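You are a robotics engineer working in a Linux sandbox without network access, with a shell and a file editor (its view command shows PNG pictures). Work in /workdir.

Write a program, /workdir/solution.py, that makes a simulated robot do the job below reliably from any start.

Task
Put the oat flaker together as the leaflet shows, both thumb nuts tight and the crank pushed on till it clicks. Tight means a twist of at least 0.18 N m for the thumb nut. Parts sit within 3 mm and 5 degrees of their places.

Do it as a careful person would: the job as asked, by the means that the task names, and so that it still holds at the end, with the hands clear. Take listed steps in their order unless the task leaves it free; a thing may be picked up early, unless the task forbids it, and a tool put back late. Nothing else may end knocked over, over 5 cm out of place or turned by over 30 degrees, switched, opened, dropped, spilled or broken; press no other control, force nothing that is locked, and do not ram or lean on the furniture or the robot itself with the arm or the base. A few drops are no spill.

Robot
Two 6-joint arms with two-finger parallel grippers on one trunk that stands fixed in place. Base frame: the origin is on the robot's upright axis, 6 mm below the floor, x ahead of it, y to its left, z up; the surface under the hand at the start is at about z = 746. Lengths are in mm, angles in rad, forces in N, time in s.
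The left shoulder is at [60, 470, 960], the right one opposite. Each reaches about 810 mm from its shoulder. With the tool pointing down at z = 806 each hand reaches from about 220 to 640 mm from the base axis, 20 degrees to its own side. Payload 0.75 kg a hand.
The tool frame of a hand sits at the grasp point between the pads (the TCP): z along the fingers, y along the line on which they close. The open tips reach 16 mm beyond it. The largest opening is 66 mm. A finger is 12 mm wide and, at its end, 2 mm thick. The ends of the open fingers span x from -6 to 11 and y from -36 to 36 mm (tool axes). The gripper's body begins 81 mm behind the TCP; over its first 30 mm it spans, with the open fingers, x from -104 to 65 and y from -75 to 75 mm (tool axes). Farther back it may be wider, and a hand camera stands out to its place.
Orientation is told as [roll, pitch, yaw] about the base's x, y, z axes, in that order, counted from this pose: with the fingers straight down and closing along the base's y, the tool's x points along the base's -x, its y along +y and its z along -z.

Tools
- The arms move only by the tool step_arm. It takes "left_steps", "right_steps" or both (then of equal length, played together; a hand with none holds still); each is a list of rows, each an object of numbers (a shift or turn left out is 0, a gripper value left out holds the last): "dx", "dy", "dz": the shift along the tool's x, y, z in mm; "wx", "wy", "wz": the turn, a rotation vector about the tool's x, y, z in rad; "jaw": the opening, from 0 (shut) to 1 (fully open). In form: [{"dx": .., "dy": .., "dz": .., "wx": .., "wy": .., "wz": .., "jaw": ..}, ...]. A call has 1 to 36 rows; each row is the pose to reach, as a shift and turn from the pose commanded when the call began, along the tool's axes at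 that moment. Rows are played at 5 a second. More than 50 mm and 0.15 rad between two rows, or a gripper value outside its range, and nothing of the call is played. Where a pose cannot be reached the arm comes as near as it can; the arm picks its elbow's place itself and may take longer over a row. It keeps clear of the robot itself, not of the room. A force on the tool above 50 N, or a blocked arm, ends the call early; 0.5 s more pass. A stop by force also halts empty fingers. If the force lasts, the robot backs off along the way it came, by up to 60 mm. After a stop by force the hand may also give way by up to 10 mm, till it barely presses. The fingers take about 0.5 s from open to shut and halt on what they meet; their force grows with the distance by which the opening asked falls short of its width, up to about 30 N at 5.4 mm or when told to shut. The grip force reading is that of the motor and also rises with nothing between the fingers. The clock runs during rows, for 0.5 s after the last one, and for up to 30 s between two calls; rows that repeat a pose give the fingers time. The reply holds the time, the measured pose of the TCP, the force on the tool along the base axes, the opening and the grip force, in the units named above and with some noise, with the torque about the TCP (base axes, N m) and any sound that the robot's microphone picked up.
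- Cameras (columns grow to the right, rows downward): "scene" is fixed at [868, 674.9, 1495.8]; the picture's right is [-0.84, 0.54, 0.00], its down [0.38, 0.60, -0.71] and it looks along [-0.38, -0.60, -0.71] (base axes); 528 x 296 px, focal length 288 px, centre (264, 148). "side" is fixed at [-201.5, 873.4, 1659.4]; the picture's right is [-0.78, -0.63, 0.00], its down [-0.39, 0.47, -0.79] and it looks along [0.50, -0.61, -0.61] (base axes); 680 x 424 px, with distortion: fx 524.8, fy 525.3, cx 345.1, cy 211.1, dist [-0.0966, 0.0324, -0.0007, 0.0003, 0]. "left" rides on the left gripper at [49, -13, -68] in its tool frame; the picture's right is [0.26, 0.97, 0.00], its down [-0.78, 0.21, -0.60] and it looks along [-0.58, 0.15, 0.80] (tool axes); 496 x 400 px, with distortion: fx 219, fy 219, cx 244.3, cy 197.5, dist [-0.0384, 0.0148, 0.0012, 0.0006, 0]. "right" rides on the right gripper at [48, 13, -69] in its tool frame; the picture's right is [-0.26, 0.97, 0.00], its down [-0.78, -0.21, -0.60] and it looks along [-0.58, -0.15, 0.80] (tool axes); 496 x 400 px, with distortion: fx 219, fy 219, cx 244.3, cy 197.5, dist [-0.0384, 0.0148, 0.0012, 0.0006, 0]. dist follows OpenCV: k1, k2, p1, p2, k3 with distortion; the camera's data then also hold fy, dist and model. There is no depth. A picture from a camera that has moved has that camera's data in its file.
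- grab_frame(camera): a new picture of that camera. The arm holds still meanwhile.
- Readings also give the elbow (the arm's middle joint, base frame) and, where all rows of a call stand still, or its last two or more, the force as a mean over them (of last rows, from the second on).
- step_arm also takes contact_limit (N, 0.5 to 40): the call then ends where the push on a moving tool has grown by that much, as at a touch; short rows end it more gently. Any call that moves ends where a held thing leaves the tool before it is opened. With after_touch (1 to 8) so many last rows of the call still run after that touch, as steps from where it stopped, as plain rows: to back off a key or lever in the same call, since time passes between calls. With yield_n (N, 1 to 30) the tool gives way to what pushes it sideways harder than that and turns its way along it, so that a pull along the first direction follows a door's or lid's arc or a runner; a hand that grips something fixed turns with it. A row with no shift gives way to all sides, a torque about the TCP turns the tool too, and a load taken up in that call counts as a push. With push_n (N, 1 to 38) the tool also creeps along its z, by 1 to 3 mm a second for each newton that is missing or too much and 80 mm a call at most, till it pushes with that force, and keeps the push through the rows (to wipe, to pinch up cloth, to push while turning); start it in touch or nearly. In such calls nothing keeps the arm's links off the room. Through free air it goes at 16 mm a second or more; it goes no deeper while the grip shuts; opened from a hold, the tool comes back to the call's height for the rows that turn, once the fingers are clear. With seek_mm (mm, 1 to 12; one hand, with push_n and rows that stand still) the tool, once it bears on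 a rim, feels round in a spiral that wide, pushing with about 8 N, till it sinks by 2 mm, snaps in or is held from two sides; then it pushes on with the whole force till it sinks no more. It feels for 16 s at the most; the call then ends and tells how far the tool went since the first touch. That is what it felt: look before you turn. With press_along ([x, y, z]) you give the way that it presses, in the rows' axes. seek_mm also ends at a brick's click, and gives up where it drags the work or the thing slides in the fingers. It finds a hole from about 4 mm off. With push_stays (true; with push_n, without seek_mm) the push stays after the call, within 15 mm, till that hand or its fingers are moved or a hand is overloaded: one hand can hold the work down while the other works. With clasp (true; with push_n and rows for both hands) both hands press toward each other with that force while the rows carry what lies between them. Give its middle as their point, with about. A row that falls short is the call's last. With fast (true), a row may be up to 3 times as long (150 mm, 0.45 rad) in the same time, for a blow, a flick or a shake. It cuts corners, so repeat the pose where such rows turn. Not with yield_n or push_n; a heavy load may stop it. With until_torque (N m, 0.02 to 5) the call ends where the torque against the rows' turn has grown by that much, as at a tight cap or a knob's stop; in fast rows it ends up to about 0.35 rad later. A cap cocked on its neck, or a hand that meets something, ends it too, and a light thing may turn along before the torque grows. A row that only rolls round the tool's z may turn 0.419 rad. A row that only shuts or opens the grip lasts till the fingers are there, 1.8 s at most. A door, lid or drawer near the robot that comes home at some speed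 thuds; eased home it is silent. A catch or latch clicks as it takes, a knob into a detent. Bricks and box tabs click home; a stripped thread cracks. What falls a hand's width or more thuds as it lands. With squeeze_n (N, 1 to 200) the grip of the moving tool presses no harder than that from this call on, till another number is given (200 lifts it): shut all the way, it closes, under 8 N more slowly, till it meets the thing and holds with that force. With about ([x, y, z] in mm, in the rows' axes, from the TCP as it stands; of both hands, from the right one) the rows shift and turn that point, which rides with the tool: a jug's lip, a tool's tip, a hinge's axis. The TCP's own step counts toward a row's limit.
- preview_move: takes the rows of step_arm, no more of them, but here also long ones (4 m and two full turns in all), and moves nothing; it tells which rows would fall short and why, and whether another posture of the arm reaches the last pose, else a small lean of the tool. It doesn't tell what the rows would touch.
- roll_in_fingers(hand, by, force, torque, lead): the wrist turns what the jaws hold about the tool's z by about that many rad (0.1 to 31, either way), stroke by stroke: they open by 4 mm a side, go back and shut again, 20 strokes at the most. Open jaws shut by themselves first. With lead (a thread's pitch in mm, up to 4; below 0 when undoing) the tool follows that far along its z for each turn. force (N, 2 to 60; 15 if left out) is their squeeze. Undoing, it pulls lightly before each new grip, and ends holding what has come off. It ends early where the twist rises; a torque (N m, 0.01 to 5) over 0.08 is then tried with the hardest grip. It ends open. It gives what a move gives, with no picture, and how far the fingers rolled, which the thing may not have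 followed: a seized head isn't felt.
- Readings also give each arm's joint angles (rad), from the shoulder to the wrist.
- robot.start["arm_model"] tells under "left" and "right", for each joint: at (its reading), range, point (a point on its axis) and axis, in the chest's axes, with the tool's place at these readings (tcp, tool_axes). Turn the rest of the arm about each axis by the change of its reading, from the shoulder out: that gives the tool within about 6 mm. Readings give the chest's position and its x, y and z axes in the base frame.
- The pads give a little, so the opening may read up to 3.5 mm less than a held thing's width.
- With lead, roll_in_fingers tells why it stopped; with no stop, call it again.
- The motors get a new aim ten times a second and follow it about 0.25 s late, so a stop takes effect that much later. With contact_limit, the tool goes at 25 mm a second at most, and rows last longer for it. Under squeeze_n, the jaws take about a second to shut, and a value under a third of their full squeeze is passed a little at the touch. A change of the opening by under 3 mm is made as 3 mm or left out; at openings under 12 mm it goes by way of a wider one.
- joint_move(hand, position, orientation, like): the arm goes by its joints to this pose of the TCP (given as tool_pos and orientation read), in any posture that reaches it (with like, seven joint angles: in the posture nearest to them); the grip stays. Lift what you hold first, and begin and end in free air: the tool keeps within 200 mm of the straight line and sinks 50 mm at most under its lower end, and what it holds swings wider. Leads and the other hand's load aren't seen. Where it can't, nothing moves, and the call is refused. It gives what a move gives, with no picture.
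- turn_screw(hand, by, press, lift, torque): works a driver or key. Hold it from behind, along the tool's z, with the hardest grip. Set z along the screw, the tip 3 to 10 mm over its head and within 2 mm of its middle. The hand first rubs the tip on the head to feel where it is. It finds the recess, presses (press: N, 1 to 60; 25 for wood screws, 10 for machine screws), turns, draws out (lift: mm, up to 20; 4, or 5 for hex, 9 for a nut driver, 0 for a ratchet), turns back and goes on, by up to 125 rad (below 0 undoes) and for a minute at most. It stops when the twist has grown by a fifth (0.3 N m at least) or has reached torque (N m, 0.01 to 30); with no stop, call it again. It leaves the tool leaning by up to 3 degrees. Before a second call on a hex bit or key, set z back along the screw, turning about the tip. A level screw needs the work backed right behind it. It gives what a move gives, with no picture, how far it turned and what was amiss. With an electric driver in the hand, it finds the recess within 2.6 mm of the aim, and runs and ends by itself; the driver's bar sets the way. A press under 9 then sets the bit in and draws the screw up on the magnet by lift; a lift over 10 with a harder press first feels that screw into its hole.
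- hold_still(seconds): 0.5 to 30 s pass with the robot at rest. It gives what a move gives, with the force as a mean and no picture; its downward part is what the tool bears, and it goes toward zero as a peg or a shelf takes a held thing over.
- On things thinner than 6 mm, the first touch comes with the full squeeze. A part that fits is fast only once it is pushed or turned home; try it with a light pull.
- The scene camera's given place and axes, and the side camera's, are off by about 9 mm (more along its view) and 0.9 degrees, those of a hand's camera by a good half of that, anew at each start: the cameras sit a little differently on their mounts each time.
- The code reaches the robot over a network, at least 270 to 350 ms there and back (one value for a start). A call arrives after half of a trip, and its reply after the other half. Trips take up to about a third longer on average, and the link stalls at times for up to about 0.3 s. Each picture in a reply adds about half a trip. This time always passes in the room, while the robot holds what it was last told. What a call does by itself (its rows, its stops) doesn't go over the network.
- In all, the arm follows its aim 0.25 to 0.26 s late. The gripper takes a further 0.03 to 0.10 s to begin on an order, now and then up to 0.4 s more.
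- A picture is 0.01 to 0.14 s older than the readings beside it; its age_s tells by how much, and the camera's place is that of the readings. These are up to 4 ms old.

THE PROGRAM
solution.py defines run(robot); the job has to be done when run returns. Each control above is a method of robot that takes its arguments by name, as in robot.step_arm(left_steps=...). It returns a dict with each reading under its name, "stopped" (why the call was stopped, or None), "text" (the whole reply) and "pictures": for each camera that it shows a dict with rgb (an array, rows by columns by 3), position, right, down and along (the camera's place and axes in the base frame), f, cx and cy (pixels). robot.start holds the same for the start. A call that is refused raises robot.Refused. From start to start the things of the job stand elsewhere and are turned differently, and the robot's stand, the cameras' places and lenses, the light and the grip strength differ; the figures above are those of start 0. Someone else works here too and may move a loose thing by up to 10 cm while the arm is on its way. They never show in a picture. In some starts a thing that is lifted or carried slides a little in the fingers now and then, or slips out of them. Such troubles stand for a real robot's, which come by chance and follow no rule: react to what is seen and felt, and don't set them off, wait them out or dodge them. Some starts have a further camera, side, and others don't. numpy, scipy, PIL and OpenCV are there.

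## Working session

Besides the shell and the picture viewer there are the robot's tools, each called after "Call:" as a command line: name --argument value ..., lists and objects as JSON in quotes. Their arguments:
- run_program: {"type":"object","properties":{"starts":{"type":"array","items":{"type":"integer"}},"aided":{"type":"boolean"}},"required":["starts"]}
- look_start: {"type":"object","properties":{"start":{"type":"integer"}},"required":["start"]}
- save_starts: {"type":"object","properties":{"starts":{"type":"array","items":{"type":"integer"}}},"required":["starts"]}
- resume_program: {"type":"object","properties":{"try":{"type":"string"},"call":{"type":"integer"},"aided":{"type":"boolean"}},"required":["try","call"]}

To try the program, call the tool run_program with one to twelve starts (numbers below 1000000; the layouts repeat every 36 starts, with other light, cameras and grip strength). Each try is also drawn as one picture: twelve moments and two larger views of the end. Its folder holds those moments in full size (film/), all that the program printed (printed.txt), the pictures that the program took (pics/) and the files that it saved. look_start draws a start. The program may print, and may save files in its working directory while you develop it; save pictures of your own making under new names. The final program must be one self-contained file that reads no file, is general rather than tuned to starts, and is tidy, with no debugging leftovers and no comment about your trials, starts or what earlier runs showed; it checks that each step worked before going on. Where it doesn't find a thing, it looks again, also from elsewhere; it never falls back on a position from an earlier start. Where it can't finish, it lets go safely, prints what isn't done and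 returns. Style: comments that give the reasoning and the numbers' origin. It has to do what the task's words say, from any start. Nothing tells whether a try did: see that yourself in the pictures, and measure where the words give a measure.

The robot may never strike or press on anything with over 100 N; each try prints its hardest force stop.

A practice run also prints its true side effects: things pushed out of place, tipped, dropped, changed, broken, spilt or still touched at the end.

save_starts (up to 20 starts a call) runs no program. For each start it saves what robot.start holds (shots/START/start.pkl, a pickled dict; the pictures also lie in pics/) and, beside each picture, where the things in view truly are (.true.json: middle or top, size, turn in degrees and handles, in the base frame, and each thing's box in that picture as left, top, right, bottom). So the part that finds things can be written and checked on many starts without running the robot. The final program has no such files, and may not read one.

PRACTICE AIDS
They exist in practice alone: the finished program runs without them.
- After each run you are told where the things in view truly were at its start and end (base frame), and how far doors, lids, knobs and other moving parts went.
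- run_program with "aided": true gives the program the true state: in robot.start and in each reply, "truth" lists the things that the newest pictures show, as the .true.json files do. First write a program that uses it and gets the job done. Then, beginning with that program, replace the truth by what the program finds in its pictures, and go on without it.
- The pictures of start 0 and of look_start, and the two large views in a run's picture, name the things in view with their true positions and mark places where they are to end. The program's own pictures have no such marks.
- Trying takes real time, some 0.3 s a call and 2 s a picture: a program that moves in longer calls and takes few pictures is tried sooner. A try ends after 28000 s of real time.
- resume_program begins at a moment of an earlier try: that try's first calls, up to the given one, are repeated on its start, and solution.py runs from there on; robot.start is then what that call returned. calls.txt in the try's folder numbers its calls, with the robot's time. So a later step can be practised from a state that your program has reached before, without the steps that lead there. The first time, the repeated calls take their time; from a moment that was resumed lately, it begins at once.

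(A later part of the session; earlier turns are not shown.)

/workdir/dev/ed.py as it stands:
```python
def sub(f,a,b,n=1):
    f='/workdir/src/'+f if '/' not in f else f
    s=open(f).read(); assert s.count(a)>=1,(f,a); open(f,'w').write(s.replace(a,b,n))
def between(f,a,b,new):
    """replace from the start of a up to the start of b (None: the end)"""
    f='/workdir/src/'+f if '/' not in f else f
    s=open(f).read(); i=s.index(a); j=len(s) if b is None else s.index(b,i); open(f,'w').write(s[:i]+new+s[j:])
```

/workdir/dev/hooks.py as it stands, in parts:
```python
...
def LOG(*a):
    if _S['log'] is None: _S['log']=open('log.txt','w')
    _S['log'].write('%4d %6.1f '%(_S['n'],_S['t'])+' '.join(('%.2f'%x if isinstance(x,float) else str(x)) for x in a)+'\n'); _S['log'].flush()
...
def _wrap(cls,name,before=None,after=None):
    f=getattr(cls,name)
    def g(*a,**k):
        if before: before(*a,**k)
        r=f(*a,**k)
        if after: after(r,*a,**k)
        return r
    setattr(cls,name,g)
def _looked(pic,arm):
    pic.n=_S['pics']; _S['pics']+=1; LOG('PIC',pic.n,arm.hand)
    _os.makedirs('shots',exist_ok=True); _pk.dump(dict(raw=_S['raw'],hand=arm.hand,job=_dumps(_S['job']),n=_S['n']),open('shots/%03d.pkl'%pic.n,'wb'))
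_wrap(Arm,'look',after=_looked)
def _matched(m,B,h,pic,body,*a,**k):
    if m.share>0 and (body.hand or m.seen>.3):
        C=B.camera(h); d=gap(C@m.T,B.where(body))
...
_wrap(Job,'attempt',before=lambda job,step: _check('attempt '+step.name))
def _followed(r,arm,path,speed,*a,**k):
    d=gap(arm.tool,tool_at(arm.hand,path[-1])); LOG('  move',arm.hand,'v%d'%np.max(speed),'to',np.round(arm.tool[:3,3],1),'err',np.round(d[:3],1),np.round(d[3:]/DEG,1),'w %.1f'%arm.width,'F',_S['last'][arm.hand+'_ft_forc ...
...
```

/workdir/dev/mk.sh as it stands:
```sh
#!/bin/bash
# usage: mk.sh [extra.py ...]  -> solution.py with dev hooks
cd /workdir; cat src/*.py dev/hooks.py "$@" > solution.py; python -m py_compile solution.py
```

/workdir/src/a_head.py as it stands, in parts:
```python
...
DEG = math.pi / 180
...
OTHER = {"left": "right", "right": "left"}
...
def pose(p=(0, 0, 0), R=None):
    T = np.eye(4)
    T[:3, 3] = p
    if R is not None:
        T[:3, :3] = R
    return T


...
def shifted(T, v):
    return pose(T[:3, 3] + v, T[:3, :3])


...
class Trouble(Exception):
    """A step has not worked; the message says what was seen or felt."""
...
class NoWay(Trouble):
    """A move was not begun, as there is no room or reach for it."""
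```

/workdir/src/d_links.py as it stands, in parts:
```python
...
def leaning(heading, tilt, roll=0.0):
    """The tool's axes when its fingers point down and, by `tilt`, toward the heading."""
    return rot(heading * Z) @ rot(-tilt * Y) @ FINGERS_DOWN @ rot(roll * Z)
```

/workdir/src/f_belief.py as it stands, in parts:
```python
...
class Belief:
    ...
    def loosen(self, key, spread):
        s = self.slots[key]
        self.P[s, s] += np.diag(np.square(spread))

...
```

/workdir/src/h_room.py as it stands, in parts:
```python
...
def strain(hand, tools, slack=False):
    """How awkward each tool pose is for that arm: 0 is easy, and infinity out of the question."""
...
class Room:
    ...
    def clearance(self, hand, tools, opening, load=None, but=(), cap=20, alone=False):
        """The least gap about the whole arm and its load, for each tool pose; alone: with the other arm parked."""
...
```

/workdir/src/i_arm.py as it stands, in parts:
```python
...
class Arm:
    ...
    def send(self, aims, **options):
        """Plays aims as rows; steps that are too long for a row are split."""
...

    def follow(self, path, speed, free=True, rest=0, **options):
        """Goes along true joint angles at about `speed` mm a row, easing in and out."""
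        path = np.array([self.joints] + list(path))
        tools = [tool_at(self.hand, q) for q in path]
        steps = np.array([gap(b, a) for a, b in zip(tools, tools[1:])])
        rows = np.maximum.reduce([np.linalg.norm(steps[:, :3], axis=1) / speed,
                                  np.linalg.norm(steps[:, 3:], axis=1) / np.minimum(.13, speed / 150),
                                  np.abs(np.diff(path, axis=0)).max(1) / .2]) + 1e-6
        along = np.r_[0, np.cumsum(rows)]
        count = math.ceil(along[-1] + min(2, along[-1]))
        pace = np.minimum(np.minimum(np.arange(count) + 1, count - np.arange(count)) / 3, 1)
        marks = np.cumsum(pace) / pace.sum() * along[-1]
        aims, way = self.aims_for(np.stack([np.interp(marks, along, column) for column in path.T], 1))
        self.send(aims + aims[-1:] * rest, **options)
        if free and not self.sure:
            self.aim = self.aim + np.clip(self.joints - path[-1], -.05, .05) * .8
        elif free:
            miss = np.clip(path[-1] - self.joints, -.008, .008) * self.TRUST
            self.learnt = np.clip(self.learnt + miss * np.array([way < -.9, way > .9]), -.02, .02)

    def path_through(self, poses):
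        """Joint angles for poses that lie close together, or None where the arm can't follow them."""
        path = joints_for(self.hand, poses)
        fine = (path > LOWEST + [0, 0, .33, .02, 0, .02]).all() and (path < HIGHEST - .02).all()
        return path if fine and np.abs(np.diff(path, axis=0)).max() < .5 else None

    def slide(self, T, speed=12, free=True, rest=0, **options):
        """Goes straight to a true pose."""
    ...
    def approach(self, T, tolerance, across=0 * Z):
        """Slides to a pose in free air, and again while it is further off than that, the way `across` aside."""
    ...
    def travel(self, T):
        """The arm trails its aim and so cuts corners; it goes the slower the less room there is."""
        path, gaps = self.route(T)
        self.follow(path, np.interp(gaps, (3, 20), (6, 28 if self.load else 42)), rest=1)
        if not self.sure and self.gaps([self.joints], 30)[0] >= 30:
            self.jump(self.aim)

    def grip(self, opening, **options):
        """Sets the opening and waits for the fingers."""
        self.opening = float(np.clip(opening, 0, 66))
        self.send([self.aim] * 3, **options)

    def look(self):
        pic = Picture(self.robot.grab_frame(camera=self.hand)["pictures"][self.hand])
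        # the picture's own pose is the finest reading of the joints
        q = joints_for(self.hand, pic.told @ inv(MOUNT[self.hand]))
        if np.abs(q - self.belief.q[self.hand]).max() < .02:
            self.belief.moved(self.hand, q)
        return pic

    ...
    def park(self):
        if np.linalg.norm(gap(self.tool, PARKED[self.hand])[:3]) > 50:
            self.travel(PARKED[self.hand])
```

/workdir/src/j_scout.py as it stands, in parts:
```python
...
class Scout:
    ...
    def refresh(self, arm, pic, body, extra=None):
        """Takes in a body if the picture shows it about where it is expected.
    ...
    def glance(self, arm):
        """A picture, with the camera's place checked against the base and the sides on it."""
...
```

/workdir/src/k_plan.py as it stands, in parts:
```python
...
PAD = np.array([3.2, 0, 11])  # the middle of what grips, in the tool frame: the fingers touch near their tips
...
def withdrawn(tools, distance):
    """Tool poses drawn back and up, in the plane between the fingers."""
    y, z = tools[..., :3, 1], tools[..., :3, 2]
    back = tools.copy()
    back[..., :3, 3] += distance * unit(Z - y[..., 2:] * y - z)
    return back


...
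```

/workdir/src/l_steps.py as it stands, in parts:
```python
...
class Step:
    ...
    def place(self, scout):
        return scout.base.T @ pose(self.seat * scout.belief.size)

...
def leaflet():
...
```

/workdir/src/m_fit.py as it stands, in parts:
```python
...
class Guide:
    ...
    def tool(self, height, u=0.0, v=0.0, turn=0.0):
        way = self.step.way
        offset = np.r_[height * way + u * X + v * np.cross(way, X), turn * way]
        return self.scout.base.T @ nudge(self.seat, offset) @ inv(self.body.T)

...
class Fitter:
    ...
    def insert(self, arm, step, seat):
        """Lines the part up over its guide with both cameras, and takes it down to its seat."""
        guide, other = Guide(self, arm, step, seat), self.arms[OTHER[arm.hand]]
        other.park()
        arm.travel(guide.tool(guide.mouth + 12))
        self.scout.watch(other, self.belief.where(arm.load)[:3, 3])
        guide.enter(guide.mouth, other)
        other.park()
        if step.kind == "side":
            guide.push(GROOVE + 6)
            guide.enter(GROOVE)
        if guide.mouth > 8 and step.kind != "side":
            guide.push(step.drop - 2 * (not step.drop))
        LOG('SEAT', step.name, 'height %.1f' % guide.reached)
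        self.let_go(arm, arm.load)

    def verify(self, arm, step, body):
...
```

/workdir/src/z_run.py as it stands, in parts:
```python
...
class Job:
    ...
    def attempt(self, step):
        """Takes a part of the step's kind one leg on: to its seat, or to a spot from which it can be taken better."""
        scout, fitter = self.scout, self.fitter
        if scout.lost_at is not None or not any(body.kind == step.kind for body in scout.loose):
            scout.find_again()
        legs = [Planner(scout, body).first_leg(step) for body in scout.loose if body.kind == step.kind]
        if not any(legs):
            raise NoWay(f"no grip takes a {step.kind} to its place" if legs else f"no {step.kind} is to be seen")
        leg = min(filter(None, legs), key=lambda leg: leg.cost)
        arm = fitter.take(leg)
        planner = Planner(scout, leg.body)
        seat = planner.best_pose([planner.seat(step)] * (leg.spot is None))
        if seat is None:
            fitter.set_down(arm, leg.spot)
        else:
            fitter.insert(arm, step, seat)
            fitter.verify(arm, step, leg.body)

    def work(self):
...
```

Call:
resume_program --try "013_start7" --call 321 --aided true

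```text
start 7: the program ran to its end; ended at 857 s after 29 calls; force stops 0; side effects: fl nut0 is still touched; picture: runs/014_start7/film.png
truly, at the start (base frame, mm): flaker side middle [509.0, 395.0, 799.0], turned -87.0 degrees; bearing block middle [525.0, 268.0, 752.0], turned -87.0 degrees; bearing clamp middle [417.0, 263.0, 750.0], turned -87.0 degrees; flaker side middle [512.0, 336.0, 799.0], turned -87.0 degrees; bearing block middle [528.0, 204.0, 752.0], turned -87.0 degrees; bearing clamp middle [411.0, 190.0, 750.0], turned -121.0 degrees; flake cup middle [410.0, 372.0, 768.0], turned 16.0 degrees; top plate middle [313.0, 238.0, 749.0], turned -87.0 degrees; flaker brush middle [395.0, 313.0, 799.0], turned -87.0 degrees; short roller middle [342.0, -286.0, 764.0], turned -173.0 degrees; long roller middle [416.0, -288.0, 764.0], turned -173.0 degrees; hopper middle [538.0, -195.0, 785.0], turned 76.0 degrees; hopper lid middle [518.0, -370.0, 761.0], turned -178.0 degrees; thumb nut middle [503.0, 477.0, 746.0], turned -177.0 degrees; thumb nut middle [288.0, 387.0, 751.0], turned 179.0 degrees; crank middle [389.0, -418.0, 753.0], turned 7.0 degrees
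truly, at the end (base frame, mm): flaker side middle [476.0, 72.0, 812.0], turned 93.0 degrees; bearing block middle [476.0, 72.0, 848.0], turned -87.0 degrees; bearing clamp middle [482.0, -38.0, 866.0], turned 93.0 degrees; flaker side middle [483.0, -38.0, 812.0], turned -87.0 degrees; bearing block middle [483.0, -39.0, 848.0], turned 93.0 degrees; bearing clamp middle [476.0, 71.0, 866.0], turned -86.0 degrees; flake cup middle [479.0, 17.0, 781.0], turned 66.0 degrees; top plate middle [480.0, 16.0, 881.0], turned 94.0 degrees; flaker brush middle [395.0, 313.0, 799.0], turned -87.0 degrees; short roller middle [497.0, 18.0, 853.0], turned 3.0 degrees; long roller middle [463.0, 3.0, 853.0], turned 3.0 degrees; hopper middle [537.0, -195.0, 785.0], turned 76.0 degrees; hopper lid middle [518.0, -370.0, 761.0], turned -178.0 degrees; thumb nut middle [476.0, 72.0, 902.0], turned 40.0 degrees; thumb nut middle [288.0, 387.0, 751.0], turned 179.0 degrees; crank middle [389.0, -418.0, 753.0], turned 7.0 degrees
```

```bash
cd /workdir && grep -v "BODY\|match side\|match base\|match plate" runs/014_start7/log.txt | cut -c1-220
```

```text
 321    0.0 56.00
 321    0.0 sweep left 7.50 -70 70
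 321    0.0 sweep left 15.00 -80 80
 321    0.0 sweep left 22.50 -80 80
 321    0.0 sweep left 30.00 -80 80
 321    0.0 sweep left 37.50 -80 80
 321    0.0 sweep left 45.00 -80 80
 321    0.0 -56.00
 321    0.0 sweep left 30.00 -30 30
 321    0.0 sweep left 37.50 -40 40
 321    0.0 sweep left 45.00 -50 50
 321    0.0 sweep left 52.50 -50 50
 321    0.0 56.00
 321    0.0 sweep right 37.50 -30 30
 321    0.0 sweep right 45.00 -40 40
 321    0.0 sweep right 52.50 -50 50
 321    0.0 -56.00
 321    0.0 sweep right 15.00 -50 50
 321    0.0 sweep right 22.50 -60 60
 321    0.0 sweep right 30.00 -70 70
 321    0.0 sweep right 37.50 -70 70
 321    0.0 sweep right 45.00 -70 70
 321    0.0 TAKE nut left cost 0.1 tilt 11 w 24.4 spot None
 322  807.7   move left v42 to [507.1 478.8 818.1] err [2.6 1.8 1.2] [ 0.1 -0.2  0.1] w 34.0 F [2.7, -0.5, 2.8]
 323  807.7 PIC 0 left
 323  807.7   match nut share 0.78 len 210 seen 0.99 sur 0.9 [ 0.45  0.53 -0.16] [ 0.05  0.09 -0.05]
 324  811.1   move left v6 to [507.9 478.9 783.8] err [ 0.1  0.8 -0.1] [ 0.1 -0.2  0.4] w 34.0 F [1.2, 0.3, 3.4]
 325  811.1 PIC 1 left
 325  811.1   match nut share 0.72 len 257 seen 1.00 sur 0.4 [-0.01  0.02  0.14] [ 0.07 -0.19  0.06]
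 326  814.0   move left v6 to [507.8 478.9 761.2] err [-2.   0.2 -0.8] [0.1 0.6 0.1] w 34.0 F [-8.0, 0.1, 4.1]
 327  815.4   move left v6 to [509.5 478.  761.8] err [-0.3 -0.7 -0.3] [-0.1  0.2 -0. ] w 34.0 F [-3.6, -0.6, -0.1]
 328  817.1   grip left 0.0 -> 24.4
 329  819.8   move left v7 to [508.7 477.7 805.3] err [-2.7 -0.4 -1.9] [-0.1  0.4 -0.3] w 24.4 F [-1.1, -0.2, -5.7]
 330  819.8 PIC 2 left
 330  819.8   match nut* share 0.61 len 282 seen 0.94 sur 1.5 [1.49 0.93 1.17] [ 0.48 -0.13 -0.06]
 330  819.8   load [ 5.42  0.05 21.31] doubt [0.35 0.26 0.48 0.91 0.68 2.25]
 330  819.8 [ inf  inf  inf  inf  inf  inf  inf  inf  inf  inf 2.49 0.6  0.13 0.05 0.05 0.05 0.05 0.05 0.13 0.6  2.5   inf  inf  inf]
 330  819.8 span 150.00
 331  826.0   move left v28 to [481.5  68.4 942.4] err [-1.6 -2.8  6.2] [-0.6 -0.4 -0.4] w 24.4 F [10.2, -12.7, 1.8]
 332  830.3   move right v42 to [432.4 -72.8 968.1] err [-0.1 -0.2 -0.3] [-0.3 -0.  -0.3] w 66.0 F [1.4, 1.7, 3.5]
 333  832.2   move left v6 to [481.3  69.8 927. ] err [-1.8 -1.4 -3.3] [-0.1  0.1 -0.4] w 24.4 F [3.6, -3.5, 2.9]
 334  833.7   move left v6 to [482.   71.3 926.9] err [-1.1  0.2 -3.4] [ 0.2  0.2 -0.1] w 24.4 F [-12.8, 14.3, -3.7]
 335  835.2   move left v6 to [483.3  72.5 928.4] err [ 0.1  1.4 -1.9] [0.1 0.2 0.2] w 24.4 F [-13.1, 15.2, -4.5]
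 336  835.2 PIC 3 left
 336  835.2   match nut* share 0.59 len 280 seen 0.95 sur 0.3 [-0.08 -0.11  0.11] [-0.31  0.12  0.03]
 337  835.2 PIC 4 right
 337  835.2   match nut* share 0.39 len 52 seen 0.50 sur 0.5 [-0.14 -0.01  0.03] [ 0.09 -0.08  0.01]
 337  835.2   load [ 5.49 -0.   21.19] doubt [0.34 0.21 0.47 0.84 0.64 2.3 ]
 337  835.2 TRUTH {'name': 'thumb nut', 'centre': [476.0, 73.0, 914.0], 'size': [26.0, 26.0, 18.0], 'yaw': -173.0, 'tilt': 4, 'foot_top_z': [904.0, 924.0]}
 337  835.2 TRUTH {'name': 'thumb nut', 'centre': [288.0, 387.0, 751.0], 'size': [26.0, 26.0, 18.0], 'yaw': 179.0, 'tilt': 0, 'foot_top_z': [742.0, 760.0]}
 338  837.8   move left v6 to [484.7  72.2 925.7] err [ 1.   0.7 -1.5] [-0.2  0.1  0.3] w 24.4 F [-3.9, 4.9, 0.0]
 339  839.1   move left v6 to [484.8  72.1 926.6] err [ 1.1  0.6 -0.5] [-0.2  0.1  0.3] w 24.4 F [-12.6, 16.0, -4.0]
 340  840.4   move left v6 to [483.2  71.3 926.3] err [-0.5 -0.2 -0.9] [-0.1  0.2 -0.1] w 24.4 F [9.7, -10.3, 1.3]
 341  842.5   move left v2 to [483.3  71.1 920.5] err [-0.4 -0.4 -1.6] [-0.1  0.2 -0.3] w 24.4 F [10.8, -12.8, -1.0]
 341  842.5 pushed 2 depth 3.63 [-0.01  0.07 -0.11]
 342  844.0   move left v2 to [482.5  70.2 919. ] err [-1.1 -1.3 -0.1] [-0.1  0.2 -0.2] w 24.4 F [9.8, -10.7, 0.4]
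 342  844.0 pushed 5 depth 5.13 [ 0.02  0.12 -0.03]
 343  845.9   move left v2 to [483.7  71.3 917.3] err [-0.  -0.2  1.1] [-0.1  0.  -0.1] w 24.4 F [6.2, -6.4, -0.8]
 343  845.9 pushed 8 depth 6.87 [-0.03  0.18 -0.12]
 344  845.9 PIC 5 left
 344  845.9   match nut* share 0.66 len 270 seen 0.92 sur 1.8 [-0.48 -0.35  0.12] [-1.93  2.52  0.09]
 345  845.9 PIC 6 right
 345  845.9   match nut* share 0.44 len 55 seen 0.52 sur 0.3 [-0.06 -0.01 -0.05] [ 0.04 -0.02 -0.  ]
 345  845.9   load [ 6.01 -0.03 20.94] doubt [0.33 0.2  0.47 0.88 0.54 2.31]
 345  845.9 TRUTH {'name': 'thumb nut', 'centre': [476.0, 72.0, 902.0], 'size': [26.0, 26.0, 18.0], 'yaw': -172.0, 'tilt': 0, 'foot_top_z': [894.0, 911.0]}
 345  845.9 TRUTH {'name': 'thumb nut', 'centre': [288.0, 387.0, 751.0], 'size': [26.0, 26.0, 18.0], 'yaw': 179.0, 'tilt': 0, 'foot_top_z': [742.0, 760.0]}
 346  850.1   move left v20 to [482.3  71.7 916. ] err [-0.6 -0.2  1.7] [ 0.1 -0.  -0.2] w 24.4 F [7.2, -10.5, 2.4]
 346  850.1 turned depth 8.00 [0.4  0.12 0.13]
 347  853.0   move left v20 to [482.8  72.4 916.6] err [-0.6 -0.1  2.3] [ 0.  -0.1 -0.3] w 24.4 F [-11.8, 9.4, -0.2]
 347  853.0 turned depth 7.37 [ 0.09 -0.36  0.08]
 348  855.9   move left v20 to [483.9  72.  916.5] err [-0.2 -0.4  2.2] [-0.  -0.2  0. ] w 24.4 F [-16.1, 11.8, -0.5]
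 348  855.9 turned depth 7.47 [ 0.03 -0.04  0.14]
 349  855.9 PIC 7 right
 349  855.9 TRUTH {'name': 'thumb nut', 'centre': [476.0, 72.0, 902.0], 'size': [26.0, 26.0, 18.0], 'yaw': 40.0, 'tilt': 0, 'foot_top_z': [893.0, 911.0]}
 349  855.9 TRUTH {'name': 'thumb nut', 'centre': [288.0, 387.0, 751.0], 'size': [26.0, 26.0, 18.0], 'yaw': 179.0, 'tilt': 0, 'foot_top_z': [742.0, 760.0]}
 350  855.9 PIC 8 left
 350  855.9 size 0.98
 350  855.9 left zero [ 16.49  -7.96   2.2  -40.44 -28.11  40.88] give [ 0.    0.38 -0.81  0.57  0.8   0.  ] seat [ -0.69  -2.22  -1.11 -11.76   6.62  -3.22] learnt [-3.  7. -0.  3.  1.  5.  1.  0. -3. -1.  0. -4.]
 350  855.9 right zero [  3.5   -8.65   0.88  -7.   -40.78  30.37] give [ 0.    0.13  0.93  2.42 -2.4   0.  ] seat [  5.23   0.32  -3.87  -6.56 -12.39   4.09] learnt [-3. -0.  2.  1. -1.  2. -3. -2.  2. -2. -2. -2.]
 350  855.9 CHECKPOINT end cpu 2
```

```bash
cd /workdir/dev && cat > x3.py <<'E'
RESUME='/workdir/runs/014_start7/cp/0350.pkl'
def M(arm): return np.array(_S['last'][arm.hand+'_moment'])
def TR(name):
    for t in _S.get('truth') or []:
        if name in str(t.get('name','')) and t['centre'][2]>800: LOG('TRUTH',{k:v for k,v in t.items() if k not in('box','handles','size')})
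def resumed(job):
    guide,span,body=job.x; arm=guide.arm; other=job.arms[OTHER[arm.hand]]
    scout,fitter,B=job.scout,job.fitter,job.belief
    h=guide.reached-1
    for n in range(16):
        arm.grip(33)
        arm.follow(arm.path_through([guide.tool(h,0,0,-t) for t in np.linspace(span,0,16)])[1:],20,rest=1)
        LOG('back',M(arm))
        arm.grip(0); LOG('shut',M(arm))
        try:
            arm.follow(arm.path_through([guide.tool(h-.4*t/span,0,0,-t) for t in np.linspace(0,span,16)])[1:],20,free=False,rest=1,until_torque=.25)
        except Stopped as e:
            LOG(e,M(arm)); scout.glance(other); TR('nut'); break
        h-=.4
        LOG('turned',n,'height',guide.reached,M(arm))
        if n%2: scout.glance(other); TR('nut')
E
cd .. && dev/mk.sh dev/x3.py
```

```text
(no output)
```

Call:
resume_program --try "014_start7" --call 350 --aided true

```text
start 7: the program ran to its end; ended at 1094 s after 63 calls; force stops 0; side effects: fl nut0 is still touched; picture: runs/015_start7/film.png
truly, at the start (base frame, mm): flaker side middle [509.0, 395.0, 799.0], turned -87.0 degrees; bearing block middle [525.0, 268.0, 752.0], turned -87.0 degrees; bearing clamp middle [417.0, 263.0, 750.0], turned -87.0 degrees; flaker side middle [512.0, 336.0, 799.0], turned -87.0 degrees; bearing block middle [528.0, 204.0, 752.0], turned -87.0 degrees; bearing clamp middle [411.0, 190.0, 750.0], turned -121.0 degrees; flake cup middle [410.0, 372.0, 768.0], turned 16.0 degrees; top plate middle [313.0, 238.0, 749.0], turned -87.0 degrees; flaker brush middle [395.0, 313.0, 799.0], turned -87.0 degrees; short roller middle [342.0, -286.0, 764.0], turned -173.0 degrees; long roller middle [416.0, -288.0, 764.0], turned -173.0 degrees; hopper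 middle [538.0, -195.0, 785.0], turned 76.0 degrees; hopper lid middle [518.0, -370.0, 761.0], turned -178.0 degrees; thumb nut middle [503.0, 477.0, 746.0], turned -177.0 degrees; thumb nut middle [288.0, 387.0, 751.0], turned 179.0 degrees; crank middle [389.0, -418.0, 753.0], turned 7.0 degrees
truly, at the end (base frame, mm): flaker side middle [477.0, 72.0, 812.0], turned 94.0 degrees; bearing block middle [477.0, 72.0, 848.0], turned -87.0 degrees; bearing clamp middle [483.0, -38.0, 866.0], turned 94.0 degrees; flaker side middle [483.0, -38.0, 812.0], turned -86.0 degrees; bearing block middle [483.0, -38.0, 848.0], turned 93.0 degrees; bearing clamp middle [477.0, 72.0, 866.0], turned -86.0 degrees; flake cup middle [479.0, 17.0, 781.0], turned 66.0 degrees; top plate middle [480.0, 17.0, 881.0], turned 94.0 degrees; flaker brush middle [395.0, 313.0, 799.0], turned -87.0 degrees; short roller middle [497.0, 18.0, 853.0], turned 3.0 degrees; long roller middle [463.0, 3.0, 853.0], turned 3.0 degrees; hopper middle [537.0, -195.0, 785.0], turned 76.0 degrees; hopper lid middle [518.0, -370.0, 761.0], turned -178.0 degrees; thumb nut middle [477.0, 72.0, 896.0], turned 152.0 degrees; thumb nut middle [288.0, 387.0, 751.0], turned 179.0 degrees; crank middle [389.0, -418.0, 753.0], turned 7.0 degrees
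```

```bash
cd /workdir && grep -v "BODY\|match side\|match base\|match plate\|grip\|PIC" runs/015_start7/log.txt | cut -c1-330 | awk '!/move/ || NR>60'
```

```text
 352  865.0 back [-0.09  0.   -0.14]
 353  866.7 shut [-0.15 -0.17 -0.1 ]
 354  874.8 turned 0 height 5.06 [-0.03 -0.09  0.16]
 356  882.8 back [ 0.07  0.04 -0.07]
 357  884.5 shut [-0.11 -0.16 -0.15]
 358  890.6 turned 1 height 2.96 [ 0.04 -0.11  0.16]
 359  890.6 TRUTH {'name': 'thumb nut', 'centre': [476.0, 72.0, 901.0], 'yaw': 107.0, 'tilt': 0, 'foot_top_z': [892.0, 910.0]}
 361  899.5 back [-0.04 -0.07 -0.15]
 362  901.2 shut [-0.19 -0.15 -0.13]
 363  908.1 turned 2 height 2.41 [ 0.05 -0.4   0.13]
 365  916.3 back [-0.1   0.03 -0.08]
 366  918.0 shut [-0.05  0.2  -0.12]
 367  925.3 turned 3 height 3.83 [0.14 0.04 0.16]
 368  925.3 TRUTH {'name': 'thumb nut', 'centre': [476.0, 72.0, 900.0], 'yaw': 168.0, 'tilt': 0, 'foot_top_z': [891.0, 909.0]}
 370  933.8 back [-0.13  0.03 -0.16]
 371  935.5 shut [-0.03 -0.11 -0.07]
 372  942.0 turned 4 height 3.08 [ 0.03 -0.32  0.06]
 374  950.2 back [-0.07 -0.02 -0.11]
 375  952.0 shut [-0.11  0.03 -0.13]
 376  958.5 turned 5 height 2.43 [ 0.15 -0.23  0.16]
 377  958.5 TRUTH {'name': 'thumb nut', 'centre': [477.0, 72.0, 900.0], 'yaw': -132.0, 'tilt': 0, 'foot_top_z': [891.0, 908.0]}
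 379  967.4 back [-0.12  0.05 -0.14]
 380  969.0 shut [-0.27 -0.27 -0.13]
 381  974.8 turned 6 height 2.18 [0.11 0.11 0.06]
 383  982.4 back [-0.03 -0.13 -0.16]
 384  984.1 shut [-0.11 -0.09 -0.11]
 385  991.0 turned 7 height 2.33 [-0.31 -0.31  0.17]
 386  991.0 TRUTH {'name': 'thumb nut', 'centre': [477.0, 72.0, 899.0], 'yaw': -72.0, 'tilt': 0, 'foot_top_z': [890.0, 908.0]}
 388  999.6 back [-0.04  0.02 -0.06]
 389 1001.3 shut [-0.12 -0.04 -0.18]
 390 1007.8 turned 8 height 0.78 [ 0.08 -0.36  0.12]
 392 1016.1 back [ 0.04 -0.09 -0.13]
 393 1017.8 shut [-0.14 -0.04 -0.16]
 394 1024.7 turned 9 height 1.63 [ 0.15 -0.28  0.15]
 395 1024.7 TRUTH {'name': 'thumb nut', 'centre': [476.0, 72.0, 898.0], 'yaw': -12.0, 'tilt': 0, 'foot_top_z': [889.0, 907.0]}
 397 1033.6 back [ 0.02 -0.1  -0.12]
 398 1035.7 shut [ 0.03  0.03 -0.07]
 399 1044.6 turned 10 height -0.23 [ 0.08 -0.04  0.06]
 401 1052.0   move left v20 to [483.2  71.6 910.7] err [-0.2  0.4  0.1] [-0.  -0.1  0.1] w 32.8 F [-12.0, 16.0, -2.0]
 401 1052.0 back [-0.11  0.03 -0.1 ]
 402 1053.8 shut [-0.09 -0.01 -0.11]
 403 1060.3   move left v20 to [483.4  71.  911.2] err [-1.2 -1.4  1. ] [-0.  -0.1 -0.5] w 23.8 F [-17.2, 13.1, -1.0]
 403 1060.3 turned 11 height 0.11 [ 0.08 -0.33  0.11]
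 404 1060.3 TRUTH {'name': 'thumb nut', 'centre': [476.0, 72.0, 897.0], 'yaw': 47.0, 'tilt': 0, 'foot_top_z': [888.0, 906.0]}
 406 1069.2   move left v20 to [483.8  70.7 910.5] err [ 0.3 -0.5  0.3] [-0.1 -0.1 -0. ] w 32.8 F [-11.8, 16.1, -1.7]
 406 1069.2 back [-0.1   0.02 -0.13]
 407 1070.8 shut [-0.19 -0.16 -0.12]
 408 1076.9   move left v20 to [483.8  71.6 909.6] err [-0.8 -0.8 -0.2] [ 0.   0.  -0.6] w 23.8 F [-17.8, 12.9, 0.0]
 408 1076.9 turned 12 height -1.49 [ 0.03 -0.44  0.07]
 410 1085.6   move left v20 to [483.9  70.9 909.4] err [ 0.4 -0.3 -0.4] [-0.  -0.1 -0. ] w 32.8 F [-9.7, 12.6, -0.5]
 410 1085.6 back [-0.11  0.05 -0.11]
 411 1087.3 shut [-0.14 -0.16 -0.16]
 412 1093.2 TEXT step_arm stopped in row 17 (left hand): the torque grew by the amount asked; the commanded pose is now the measured one
 412 1093.2 the left arm stopped: stopped in row 17 (left hand): the torque grew by the amount asked; the commanded pose is now the measured one [ 0.05  0.09 -0.42]
 413 1093.2 TRUTH {'name': 'thumb nut', 'centre': [477.0, 72.0, 896.0], 'yaw': 152.0, 'tilt': 0, 'foot_top_z': [888.0, 905.0]}
 413 1093.2 size 0.98
 413 1093.2 left zero [ 16.46  -8.07   2.17 -40.23 -28.24  40.49] give [ 0.    0.4  -0.77  0.63  0.74  0.  ] seat [ -0.68  -2.22  -1.1  -11.71   6.59  -3.2 ] learnt [-1.  7.  1.  3.  1.  1.  1.  1. -3. -2.  0. -4.]
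 413 1093.2 right zero [  3.51  -8.81   1.09  -6.94 -41.12  30.3 ] give [ 0.    0.14  0.96  2.3  -2.44  0.  ] seat [  5.22   0.33  -3.87  -6.48 -12.35   4.16] learnt [-3. -0.  2.  1. -1.  2. -3. -2.  2. -2. -2. -2.]
 413 1093.2 CHECKPOINT end cpu 1
```

```bash
cd /workdir/dev && cat > x4.py <<'E'
RESUME='/workdir/runs/015_start7/cp/0413.pkl'
def M(arm): return np.array(_S['last'][arm.hand+'_moment'])
def TR(name):
    for t in _S.get('truth') or []:
        if name in str(t.get('name','')) and t['centre'][2]>800: return t['yaw'],t['centre']
def resumed(job):
    guide,span,body=job.x; arm=guide.arm; other=job.arms[OTHER[arm.hand]]
    scout,fitter,B=job.scout,job.fitter,job.belief
    h=-1
    for n in range(2):
        arm.grip(33); other.look(); LOG('open',M(arm),TR('nut'))
        arm.follow(arm.path_through([guide.tool(h,0,0,-t) for t in np.linspace(span*.7,0,16)])[1:],20,rest=1)
        arm.approach(guide.tool(h),1)
        LOG('back',M(arm))
        arm.grip(0); LOG('shut',M(arm))
        for a in ([2,4,6,9,12,16,20,25,30,40,50,60,80,105] if n==0 else [10,30,60,105]):
            arm.slide(guide.tool(h,0,0,-a*DEG),6,free=False,rest=1); other.look()
            LOG('turned',a,M(arm),TR('nut'),TR('plate'),arm.width,_S['last'][arm.hand+'_grasp_force'])
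E
cd .. && dev/mk.sh dev/x4.py
```

```text
(no output)
```

Call:
resume_program --try "015_start7" --call 413 --aided true

```text
start 7: the program ran to its end; ended at 1179 s after 50 calls; force stops 0; side effects: fl nut0 is still touched; picture: runs/016_start7/film.png
truly, at the start (base frame, mm): flaker side middle [509.0, 395.0, 799.0], turned -87.0 degrees; bearing block middle [525.0, 268.0, 752.0], turned -87.0 degrees; bearing clamp middle [417.0, 263.0, 750.0], turned -87.0 degrees; flaker side middle [512.0, 336.0, 799.0], turned -87.0 degrees; bearing block middle [528.0, 204.0, 752.0], turned -87.0 degrees; bearing clamp middle [411.0, 190.0, 750.0], turned -121.0 degrees; flake cup middle [410.0, 372.0, 768.0], turned 16.0 degrees; top plate middle [313.0, 238.0, 749.0], turned -87.0 degrees; flaker brush middle [395.0, 313.0, 799.0], turned -87.0 degrees; short roller middle [342.0, -286.0, 764.0], turned -173.0 degrees; long roller middle [416.0, -288.0, 764.0], turned -173.0 degrees; hopper middle [538.0, -195.0, 785.0], turned 76.0 degrees; hopper lid middle [518.0, -370.0, 761.0], turned -178.0 degrees; thumb nut middle [503.0, 477.0, 746.0], turned -177.0 degrees; thumb nut middle [288.0, 387.0, 751.0], turned 179.0 degrees; crank middle [389.0, -418.0, 753.0], turned 7.0 degrees
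truly, at the end (base frame, mm): flaker side middle [477.0, 73.0, 812.0], turned 94.0 degrees; bearing block middle [477.0, 72.0, 848.0], turned -87.0 degrees; bearing clamp middle [483.0, -38.0, 866.0], turned 93.0 degrees; flaker side middle [483.0, -38.0, 812.0], turned -86.0 degrees; bearing block middle [483.0, -38.0, 848.0], turned 93.0 degrees; bearing clamp middle [477.0, 72.0, 866.0], turned -86.0 degrees; flake cup middle [479.0, 17.0, 781.0], turned 66.0 degrees; top plate middle [480.0, 17.0, 881.0], turned 94.0 degrees; flaker brush middle [395.0, 313.0, 799.0], turned -87.0 degrees; short roller middle [497.0, 18.0, 853.0], turned 3.0 degrees; long roller middle [463.0, 3.0, 853.0], turned 3.0 degrees; hopper middle [537.0, -195.0, 785.0], turned 76.0 degrees; hopper lid middle [518.0, -370.0, 761.0], turned -178.0 degrees; thumb nut middle [477.0, 72.0, 896.0], turned 138.0 degrees; thumb nut middle [288.0, 387.0, 751.0], turned 179.0 degrees; crank middle [389.0, -418.0, 753.0], turned 7.0 degrees
```

```bash
cd /workdir && grep "open\|back\|shut\|turned\|TEXT" runs/016_start7/log.txt | cut -c1-230
```

```text
 415 1096.2 open [-0.03 -0.08  0.02] (152.0, [477.0, 72.0, 896.0])
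 419 1106.2 back [ 0.09 -0.02 -0.02]
 420 1107.9 shut [ 0.05 -0.04 -0.01]
 422 1109.6 turned 2 [0.08 0.16 0.44] (152.0, [477.0, 72.0, 896.0]) (94.0, [480.0, 17.0, 881.0]) 24.40 33.30
 424 1112.0 turned 4 [-0.08 -0.07  0.35] (152.0, [477.0, 72.0, 896.0]) (94.0, [480.0, 17.0, 881.0]) 24.40 32.70
 426 1114.2 turned 6 [0.   0.02 0.42] (151.0, [477.0, 72.0, 896.0]) (94.0, [480.0, 17.0, 881.0]) 24.40 32.70
 428 1116.5 turned 9 [ 0.03 -0.02  0.32] (151.0, [477.0, 72.0, 896.0]) (94.0, [480.0, 17.0, 881.0]) 24.40 32.70
 430 1119.0 turned 12 [0.05 0.   0.31] (151.0, [477.0, 72.0, 896.0]) (94.0, [480.0, 17.0, 881.0]) 24.00 33.20
 432 1121.4 turned 16 [ 0.04 -0.05  0.36] (151.0, [477.0, 72.0, 896.0]) (94.0, [480.0, 17.0, 881.0]) 23.80 32.90
 434 1123.9 turned 20 [ 0.04 -0.04  0.47] (150.0, [477.0, 72.0, 896.0]) (94.0, [480.0, 17.0, 881.0]) 23.80 32.90
 436 1126.5 turned 25 [ 0.05 -0.02  0.47] (147.0, [477.0, 72.0, 896.0]) (94.0, [480.0, 17.0, 881.0]) 23.80 33.40
 438 1129.2 turned 30 [-0.15 -0.1   0.52] (144.0, [477.0, 72.0, 896.0]) (94.0, [480.0, 17.0, 881.0]) 24.00 32.30
 440 1132.2 turned 40 [ 0.11 -0.03  0.48] (143.0, [477.0, 72.0, 896.0]) (94.0, [480.0, 17.0, 881.0]) 24.40 32.90
 442 1135.4 turned 50 [0.08 0.01 0.28] (143.0, [477.0, 72.0, 896.0]) (94.0, [480.0, 17.0, 881.0]) 24.00 33.00
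 444 1138.4 turned 60 [0.15 0.   0.49] (142.0, [477.0, 72.0, 896.0]) (94.0, [480.0, 17.0, 881.0]) 23.80 33.80
 446 1142.3 turned 80 [-0.08 -0.11  0.26] (141.0, [477.0, 72.0, 896.0]) (94.0, [480.0, 17.0, 881.0]) 24.20 33.10
 448 1146.6 turned 105 [-0.14 -0.02  0.3 ] (141.0, [477.0, 72.0, 896.0]) (94.0, [480.0, 17.0, 881.0]) 24.40 32.60
 450 1149.7 open [-0.06 -0.1  -0.03] (141.0, [477.0, 72.0, 896.0])
 454 1159.0 back [-0.06  0.14  0.07]
 455 1160.7 shut [-0.17 -0.07  0.22]
 457 1163.2 turned 10 [0.04 0.11 0.51] (140.0, [477.0, 72.0, 896.0]) (94.0, [480.0, 17.0, 881.0]) 24.40 32.70
 459 1167.4 turned 30 [-0.09 -0.02  0.43] (140.0, [477.0, 72.0, 896.0]) (94.0, [480.0, 17.0, 881.0]) 23.80 32.50
 461 1172.2 turned 60 [0.17 0.01 0.44] (139.0, [477.0, 72.0, 896.0]) (94.0, [480.0, 17.0, 881.0]) 23.80 33.40
 463 1178.3 turned 105 [ 0.01 -0.16  0.38] (138.0, [477.0, 72.0, 896.0]) (94.0, [480.0, 17.0, 881.0]) 24.40 33.00
```

```bash
cd /workdir
cat > src/n_nut.py <<'E'
# ---------------------------------------------------------------- the thumb nuts

class Spanner:
    """Runs a nut down its rod and tightens it, in strokes about the rod.

    Mostly the rod is too far off for an upright hand, so the hand leans and swings round it.
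    The pads slip on the nut at about twice the twist asked for, so they can't strip the thread.
    """

    PITCH = 1.0
    TIGHT = .18 + .05  # N m: what is asked, and the scatter of the wrist's friction

    def __init__(self, fitter, step, body):
        self.fitter, self.scout, self.belief, self.step, self.body = fitter, fitter.scout, fitter.belief, step, body
        sweeps = [(self.sweep(arm, tilt), tilt, arm) for arm in fitter.arms.values() for tilt in np.arange(0, 61, 7.5) * DEG]
        self.axes, self.tilt, self.arm = max(sweeps, key=lambda s: len(s[0]) * (1 - s[1] / 3))
        if len(self.axes) < 4:
            raise NoWay(f"no hand can turn the {step.name}")
        self.width, self.friction = 25 * self.belief.size, []

    def tools(self, axes, sink=0.0):
        head = np.r_[self.step.place(self.scout)[:2, 3], self.body.T[2, 3] + 12 * self.belief.size - sink]
        return np.array([pose(head - R @ PAD, R) for R in axes])

    def sweep(self, arm, tilt):
        """The tool's axes, 10 degrees apart, along the longest clockwise stroke with that lean."""
        heading = arm.heading(self.body.T[:3, 3])
        axes = np.array([leaning(heading - a * DEG, tilt) for a in range(-140, 141, 10)])
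        tools, middle = self.tools(axes), len(axes) // 2
        fine = (strain(arm.hand, tools) < 2.2) & np.isfinite(strain(arm.hand, withdrawn(tools[middle], 55)))
        if fine.any():
            fine[fine] = arm.room.clearance(arm.hand, tools[fine], 40, but=[self.body, self.scout.base], alone=True) > 1
        first, last = middle - np.argmin(np.r_[fine[middle::-1], 0]), middle + np.argmin(np.r_[fine[middle:], 0])
        return axes[first + 1:last]

    def swing(self, axes, opening, sink=0.0):
        """Sets the fingers and swings the hand; gives the torque on it about the rod, as the last joint feels it."""
        arm = self.arm
        path = arm.path_through(self.tools(axes, sink))
        if path is None:
            raise NoWay(f"the {arm.hand} arm can't swing round the {self.step.name}")
        wait, arm.opening = 2 * (opening != arm.opening), opening
        reply = arm.follow(path, 20, free=bool(opening), rest=1, wait=wait)
        if not opening and abs(arm.width - self.width) > 4:
            raise Trouble(f"the fingers have lost the {self.step.name}")
        return -(reply[arm.hand + "_moment"] @ arm.tool[:3, 2]) / math.cos(self.tilt)

    def stroke(self, pieces, sink):
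        """Turns the nut in so many pieces and swings back; gives the twist after each."""
        cuts = np.linspace(0, len(self.axes) - 1, pieces + 1).round().astype(int)
        felt = [self.swing(self.axes[a:b + 1], 0, sink) for a, b in zip(cuts, cuts[1:])]
        sunk = min(self.PITCH * (len(self.axes) - 1) / 36, max(self.height, 0))
        self.body.T = shifted(self.body.T, -sunk * Z)
        self.belief.loosen(self.body, (.2, .2, .5, .01, .01, .01))
        self.friction.append(-self.swing(self.axes[::-1], self.width + 12))
        LOG('STROKE', np.array(felt) - np.mean(self.friction), 'friction', self.friction[-1], 'height', self.height)
        return np.array(felt) - np.mean(self.friction)

    @property
    def height(self):
        return self.body.T[2, 3] - self.step.place(self.scout)[2, 3]

    def line_up(self):
        self.scout.refresh(self.arm, self.scout.glance(self.arm), self.body)
        self.arm.approach(self.tools(self.axes)[0], 2)

    def run(self):
        """Gives the twist at which the pads slip on the nut, or 0 if it never stops turning."""
        arm, half = self.arm, self.axes[:len(self.axes) // 2 + 1]
        self.fitter.arms[OTHER[arm.hand]].park()
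        arm.opening = self.width + 12
        arm.travel(withdrawn(self.tools(half)[-1], 30))
        self.scout.refresh(arm, self.scout.glance(arm), self.body)
        arm.slide(self.tools(half)[-1], 6)
        self.friction.append(-self.swing(half[::-1], arm.opening))
        twist, slips = 0.0, 0
        # the thread takes six turns
        for count in range(math.ceil(10 * 36 / (len(self.axes) - 1))):
            if count % 5 == 0:
                self.line_up()
            if slips or self.stroke(1, 2 if self.height > 3 else .5)[0] > .11:
                felt = np.sort(self.stroke(min(6, len(self.axes) - 1), 0))
                slips = slips + 1 if np.median(felt) > .1 else 0
                twist = max(twist, felt[-2]) * bool(slips)
                if twist > self.TIGHT or slips == 3:
                    break
        self.swing(half, arm.opening)
        arm.slide(withdrawn(arm.tool, 55), 6)
        return twist


E
cd dev && python - <<'E'
from ed import *
sub('i_arm.py','def follow(self, path, speed, free=True, rest=0, **options):\n        """Goes along true joint angles at about `speed` mm a row, easing in and out."""','def follow(self, path, speed, free=True, rest=0, wait=0, **options):\n        """Goes along true joint angles at about `speed` mm a row, after `wait` still rows and before `rest` more."""')
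sub('i_arm.py',"self.send(aims + aims[-1:] * rest, **options)","reply = self.send([self.aim] * wait + aims + aims[-1:] * rest, **options)")
sub('i_arm.py',"way > .9]), -.02, .02)\n","way > .9]), -.02, .02)\n        return reply\n")
sub('m_fit.py','if guide.mouth > 8 and step.kind != "side":','if guide.mouth > 8 and step.kind not in ("side", "nut"):')
sub('z_run.py',"            fitter.verify(arm, step, leg.body)","""            if step.kind == "nut":
                spanner = Spanner(fitter, step, leg.body)
                LOG('TWIST', spanner.run(), spanner.arm.hand, spanner.tilt / DEG, len(spanner.axes))
                arm = spanner.arm
            fitter.verify(arm, step, leg.body)""")
sub('/workdir/dev/hooks.py',"def _looked(pic,arm):\n    pic.n=_S['pics']; _S['pics']+=1; LOG('PIC',pic.n,arm.hand)\n","""def _looked(pic,arm):
    pic.n=_S['pics']; _S['pics']+=1; LOG('PIC',pic.n,arm.hand)
    for t in _S.get('truth') or []:
        if _S.get('kind') and t['name'].endswith(_S['kind']): LOG('  TRUTH',t['name'],t['centre'],'yaw',t.get('yaw'),'tilt',t.get('tilt'),t.get('foot_top_z'))
_wrap(Job,'attempt',before=lambda job,step: _S.update(kind=step.kind))
""")
E
cat > x2.py <<'E'
RESUME='/workdir/runs/013_start7/cp/0321.pkl'
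def resumed(job):
    job.steps=leaflet()[10:14]; job.work()
E
cd .. && dev/mk.sh dev/x2.py
```

```text
Sorry: IndentationError: unexpected indent (solution.py, line 2180)
```

Call:
resume_program --try "013_start7" --call 321 --aided true

```text
start 7: the program crashed; ended at 803 s after 0 calls; force stops 0; side effects: none; picture: runs/017_start7/film.png
truly, at the start (base frame, mm): flaker side middle [509.0, 395.0, 799.0], turned -87.0 degrees; bearing block middle [525.0, 268.0, 752.0], turned -87.0 degrees; bearing clamp middle [417.0, 263.0, 750.0], turned -87.0 degrees; flaker side middle [512.0, 336.0, 799.0], turned -87.0 degrees; bearing block middle [528.0, 204.0, 752.0], turned -87.0 degrees; bearing clamp middle [411.0, 190.0, 750.0], turned -121.0 degrees; flake cup middle [410.0, 372.0, 768.0], turned 16.0 degrees; top plate middle [313.0, 238.0, 749.0], turned -87.0 degrees; flaker brush middle [395.0, 313.0, 799.0], turned -87.0 degrees; short roller middle [342.0, -286.0, 764.0], turned -173.0 degrees; long roller middle [416.0, -288.0, 764.0], turned -173.0 degrees; hopper middle [538.0, -195.0, 785.0], turned 76.0 degrees; hopper lid middle [518.0, -370.0, 761.0], turned -178.0 degrees; thumb nut middle [503.0, 477.0, 746.0], turned -177.0 degrees; thumb nut middle [288.0, 387.0, 751.0], turned 179.0 degrees; crank middle [389.0, -418.0, 753.0], turned 7.0 degrees
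truly, at the end (base frame, mm): flaker side middle [476.0, 72.0, 812.0], turned 93.0 degrees; bearing block middle [476.0, 72.0, 848.0], turned -87.0 degrees; bearing clamp middle [482.0, -38.0, 866.0], turned 93.0 degrees; flaker side middle [483.0, -38.0, 812.0], turned -87.0 degrees; bearing block middle [483.0, -39.0, 848.0], turned 93.0 degrees; bearing clamp middle [477.0, 71.0, 866.0], turned -86.0 degrees; flake cup middle [479.0, 17.0, 781.0], turned 66.0 degrees; top plate middle [480.0, 16.0, 881.0], turned 93.0 degrees; flaker brush middle [395.0, 313.0, 799.0], turned -87.0 degrees; short roller middle [497.0, 18.0, 853.0], turned 3.0 degrees; long roller middle [463.0, 3.0, 853.0], turned 3.0 degrees; hopper middle [537.0, -195.0, 785.0], turned 76.0 degrees; hopper lid middle [518.0, -370.0, 761.0], turned -178.0 degrees; thumb nut middle [503.0, 477.0, 746.0], turned -177.0 degrees; thumb nut middle [288.0, 387.0, 751.0], turned 179.0 degrees; crank middle [389.0, -418.0, 753.0], turned 7.0 degrees
Traceback (most recent call last):
  File "solution.py", line 2180
    _os.makedirs('shots',exist_ok=True); _pk.dump(dict(raw=_S['raw'],hand=arm.hand,job=_dumps(_S['job']),n=_S['n']),open('shots/%03d.pkl'%pic.n,'wb'))
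IndentationError: unexpected indent
```

```bash
cd /workdir; grep "TAKE\|STROKE\|TWIST\|TEXT\|ENTRY\|SEAT\|VERIFY\|TROUBLE\|FORGET\|Error" runs/017_start7/log.txt | cut -c1-200
```

```text
grep: runs/017_start7/log.txt: No such file or directory
```

```bash
cd /workdir/dev && python - <<'E'
from ed import *
l="_wrap(Job,'attempt',before=lambda job,step: _S.update(kind=step.kind))\n"
sub('/workdir/dev/hooks.py',l,"")
sub('/workdir/dev/hooks.py',"def _followed",l+"def _followed")
E
cd .. && dev/mk.sh dev/x2.py && echo built
```

```text
built
```

Call:
resume_program --try "013_start7" --call 321 --aided true

```text
start 7: the program ran to its end; ended at 1427 s after 180 calls; force stops 0; side effects: fl nut1 is still touched; picture: runs/018_start7/film.png
truly, at the start (base frame, mm): flaker side middle [509.0, 395.0, 799.0], turned -87.0 degrees; bearing block middle [525.0, 268.0, 752.0], turned -87.0 degrees; bearing clamp middle [417.0, 263.0, 750.0], turned -87.0 degrees; flaker side middle [512.0, 336.0, 799.0], turned -87.0 degrees; bearing block middle [528.0, 204.0, 752.0], turned -87.0 degrees; bearing clamp middle [411.0, 190.0, 750.0], turned -121.0 degrees; flake cup middle [410.0, 372.0, 768.0], turned 16.0 degrees; top plate middle [313.0, 238.0, 749.0], turned -87.0 degrees; flaker brush middle [395.0, 313.0, 799.0], turned -87.0 degrees; short roller middle [342.0, -286.0, 764.0], turned -173.0 degrees; long roller middle [416.0, -288.0, 764.0], turned -173.0 degrees; hopper middle [538.0, -195.0, 785.0], turned 76.0 degrees; hopper lid middle [518.0, -370.0, 761.0], turned -178.0 degrees; thumb nut middle [503.0, 477.0, 746.0], turned -177.0 degrees; thumb nut middle [288.0, 387.0, 751.0], turned 179.0 degrees; crank middle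 [389.0, -418.0, 753.0], turned 7.0 degrees
truly, at the end (base frame, mm): flaker side middle [477.0, 62.0, 812.0], turned 87.0 degrees; bearing block middle [476.0, 62.0, 848.0], turned -93.0 degrees; bearing clamp middle [471.0, -48.0, 866.0], turned 87.0 degrees; flaker side middle [471.0, -48.0, 812.0], turned -93.0 degrees; bearing block middle [471.0, -49.0, 848.0], turned 87.0 degrees; bearing clamp middle [477.0, 61.0, 866.0], turned -92.0 degrees; flake cup middle [473.0, 7.0, 781.0], turned 60.0 degrees; top plate middle [474.0, 6.0, 881.0], turned 87.0 degrees; flaker brush middle [395.0, 313.0, 799.0], turned -87.0 degrees; short roller middle [491.0, 8.0, 853.0], turned -3.0 degrees; long roller middle [456.0, -4.0, 853.0], turned -3.0 degrees; hopper middle [537.0, -195.0, 785.0], turned 76.0 degrees; hopper lid middle [518.0, -370.0, 761.0], turned -178.0 degrees; thumb nut middle [476.0, 62.0, 896.0], turned 54.0 degrees; thumb nut middle [472.0, -48.0, 896.0], turned -19.0 degrees; crank middle [389.0, -418.0, 753.0], turned 7.0 degrees
  felt = [self.swing(self.axes[a:b + 1], 0, sink) for a, b in zip(cuts, cuts[1:])]
            ~~~~~~~~~~^^^^^^^^^^^^^^^^^^^^^^^^^^^^^
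  File "solution.py", line 2029, in swing
    reply = arm.follow(path, 20, free=bool(opening), rest=1, wait=wait)
  File "solution.py", line 2171, in g
    r=f(*a,**k)
  File "solution.py", line 1269, in follow
    reply = self.send([self.aim] * wait + aims + aims[-1:] * rest, **options)
  File "solution.py", line 1253, in send
    raise Stopped(f"the {self.hand} arm stopped: {reply['stopped'] or 'out of reach'}")
<run_path>.Stopped: the right arm stopped: stopped in row 6 (right hand): the held thing left the tool; the commanded pose is now the measured one
```

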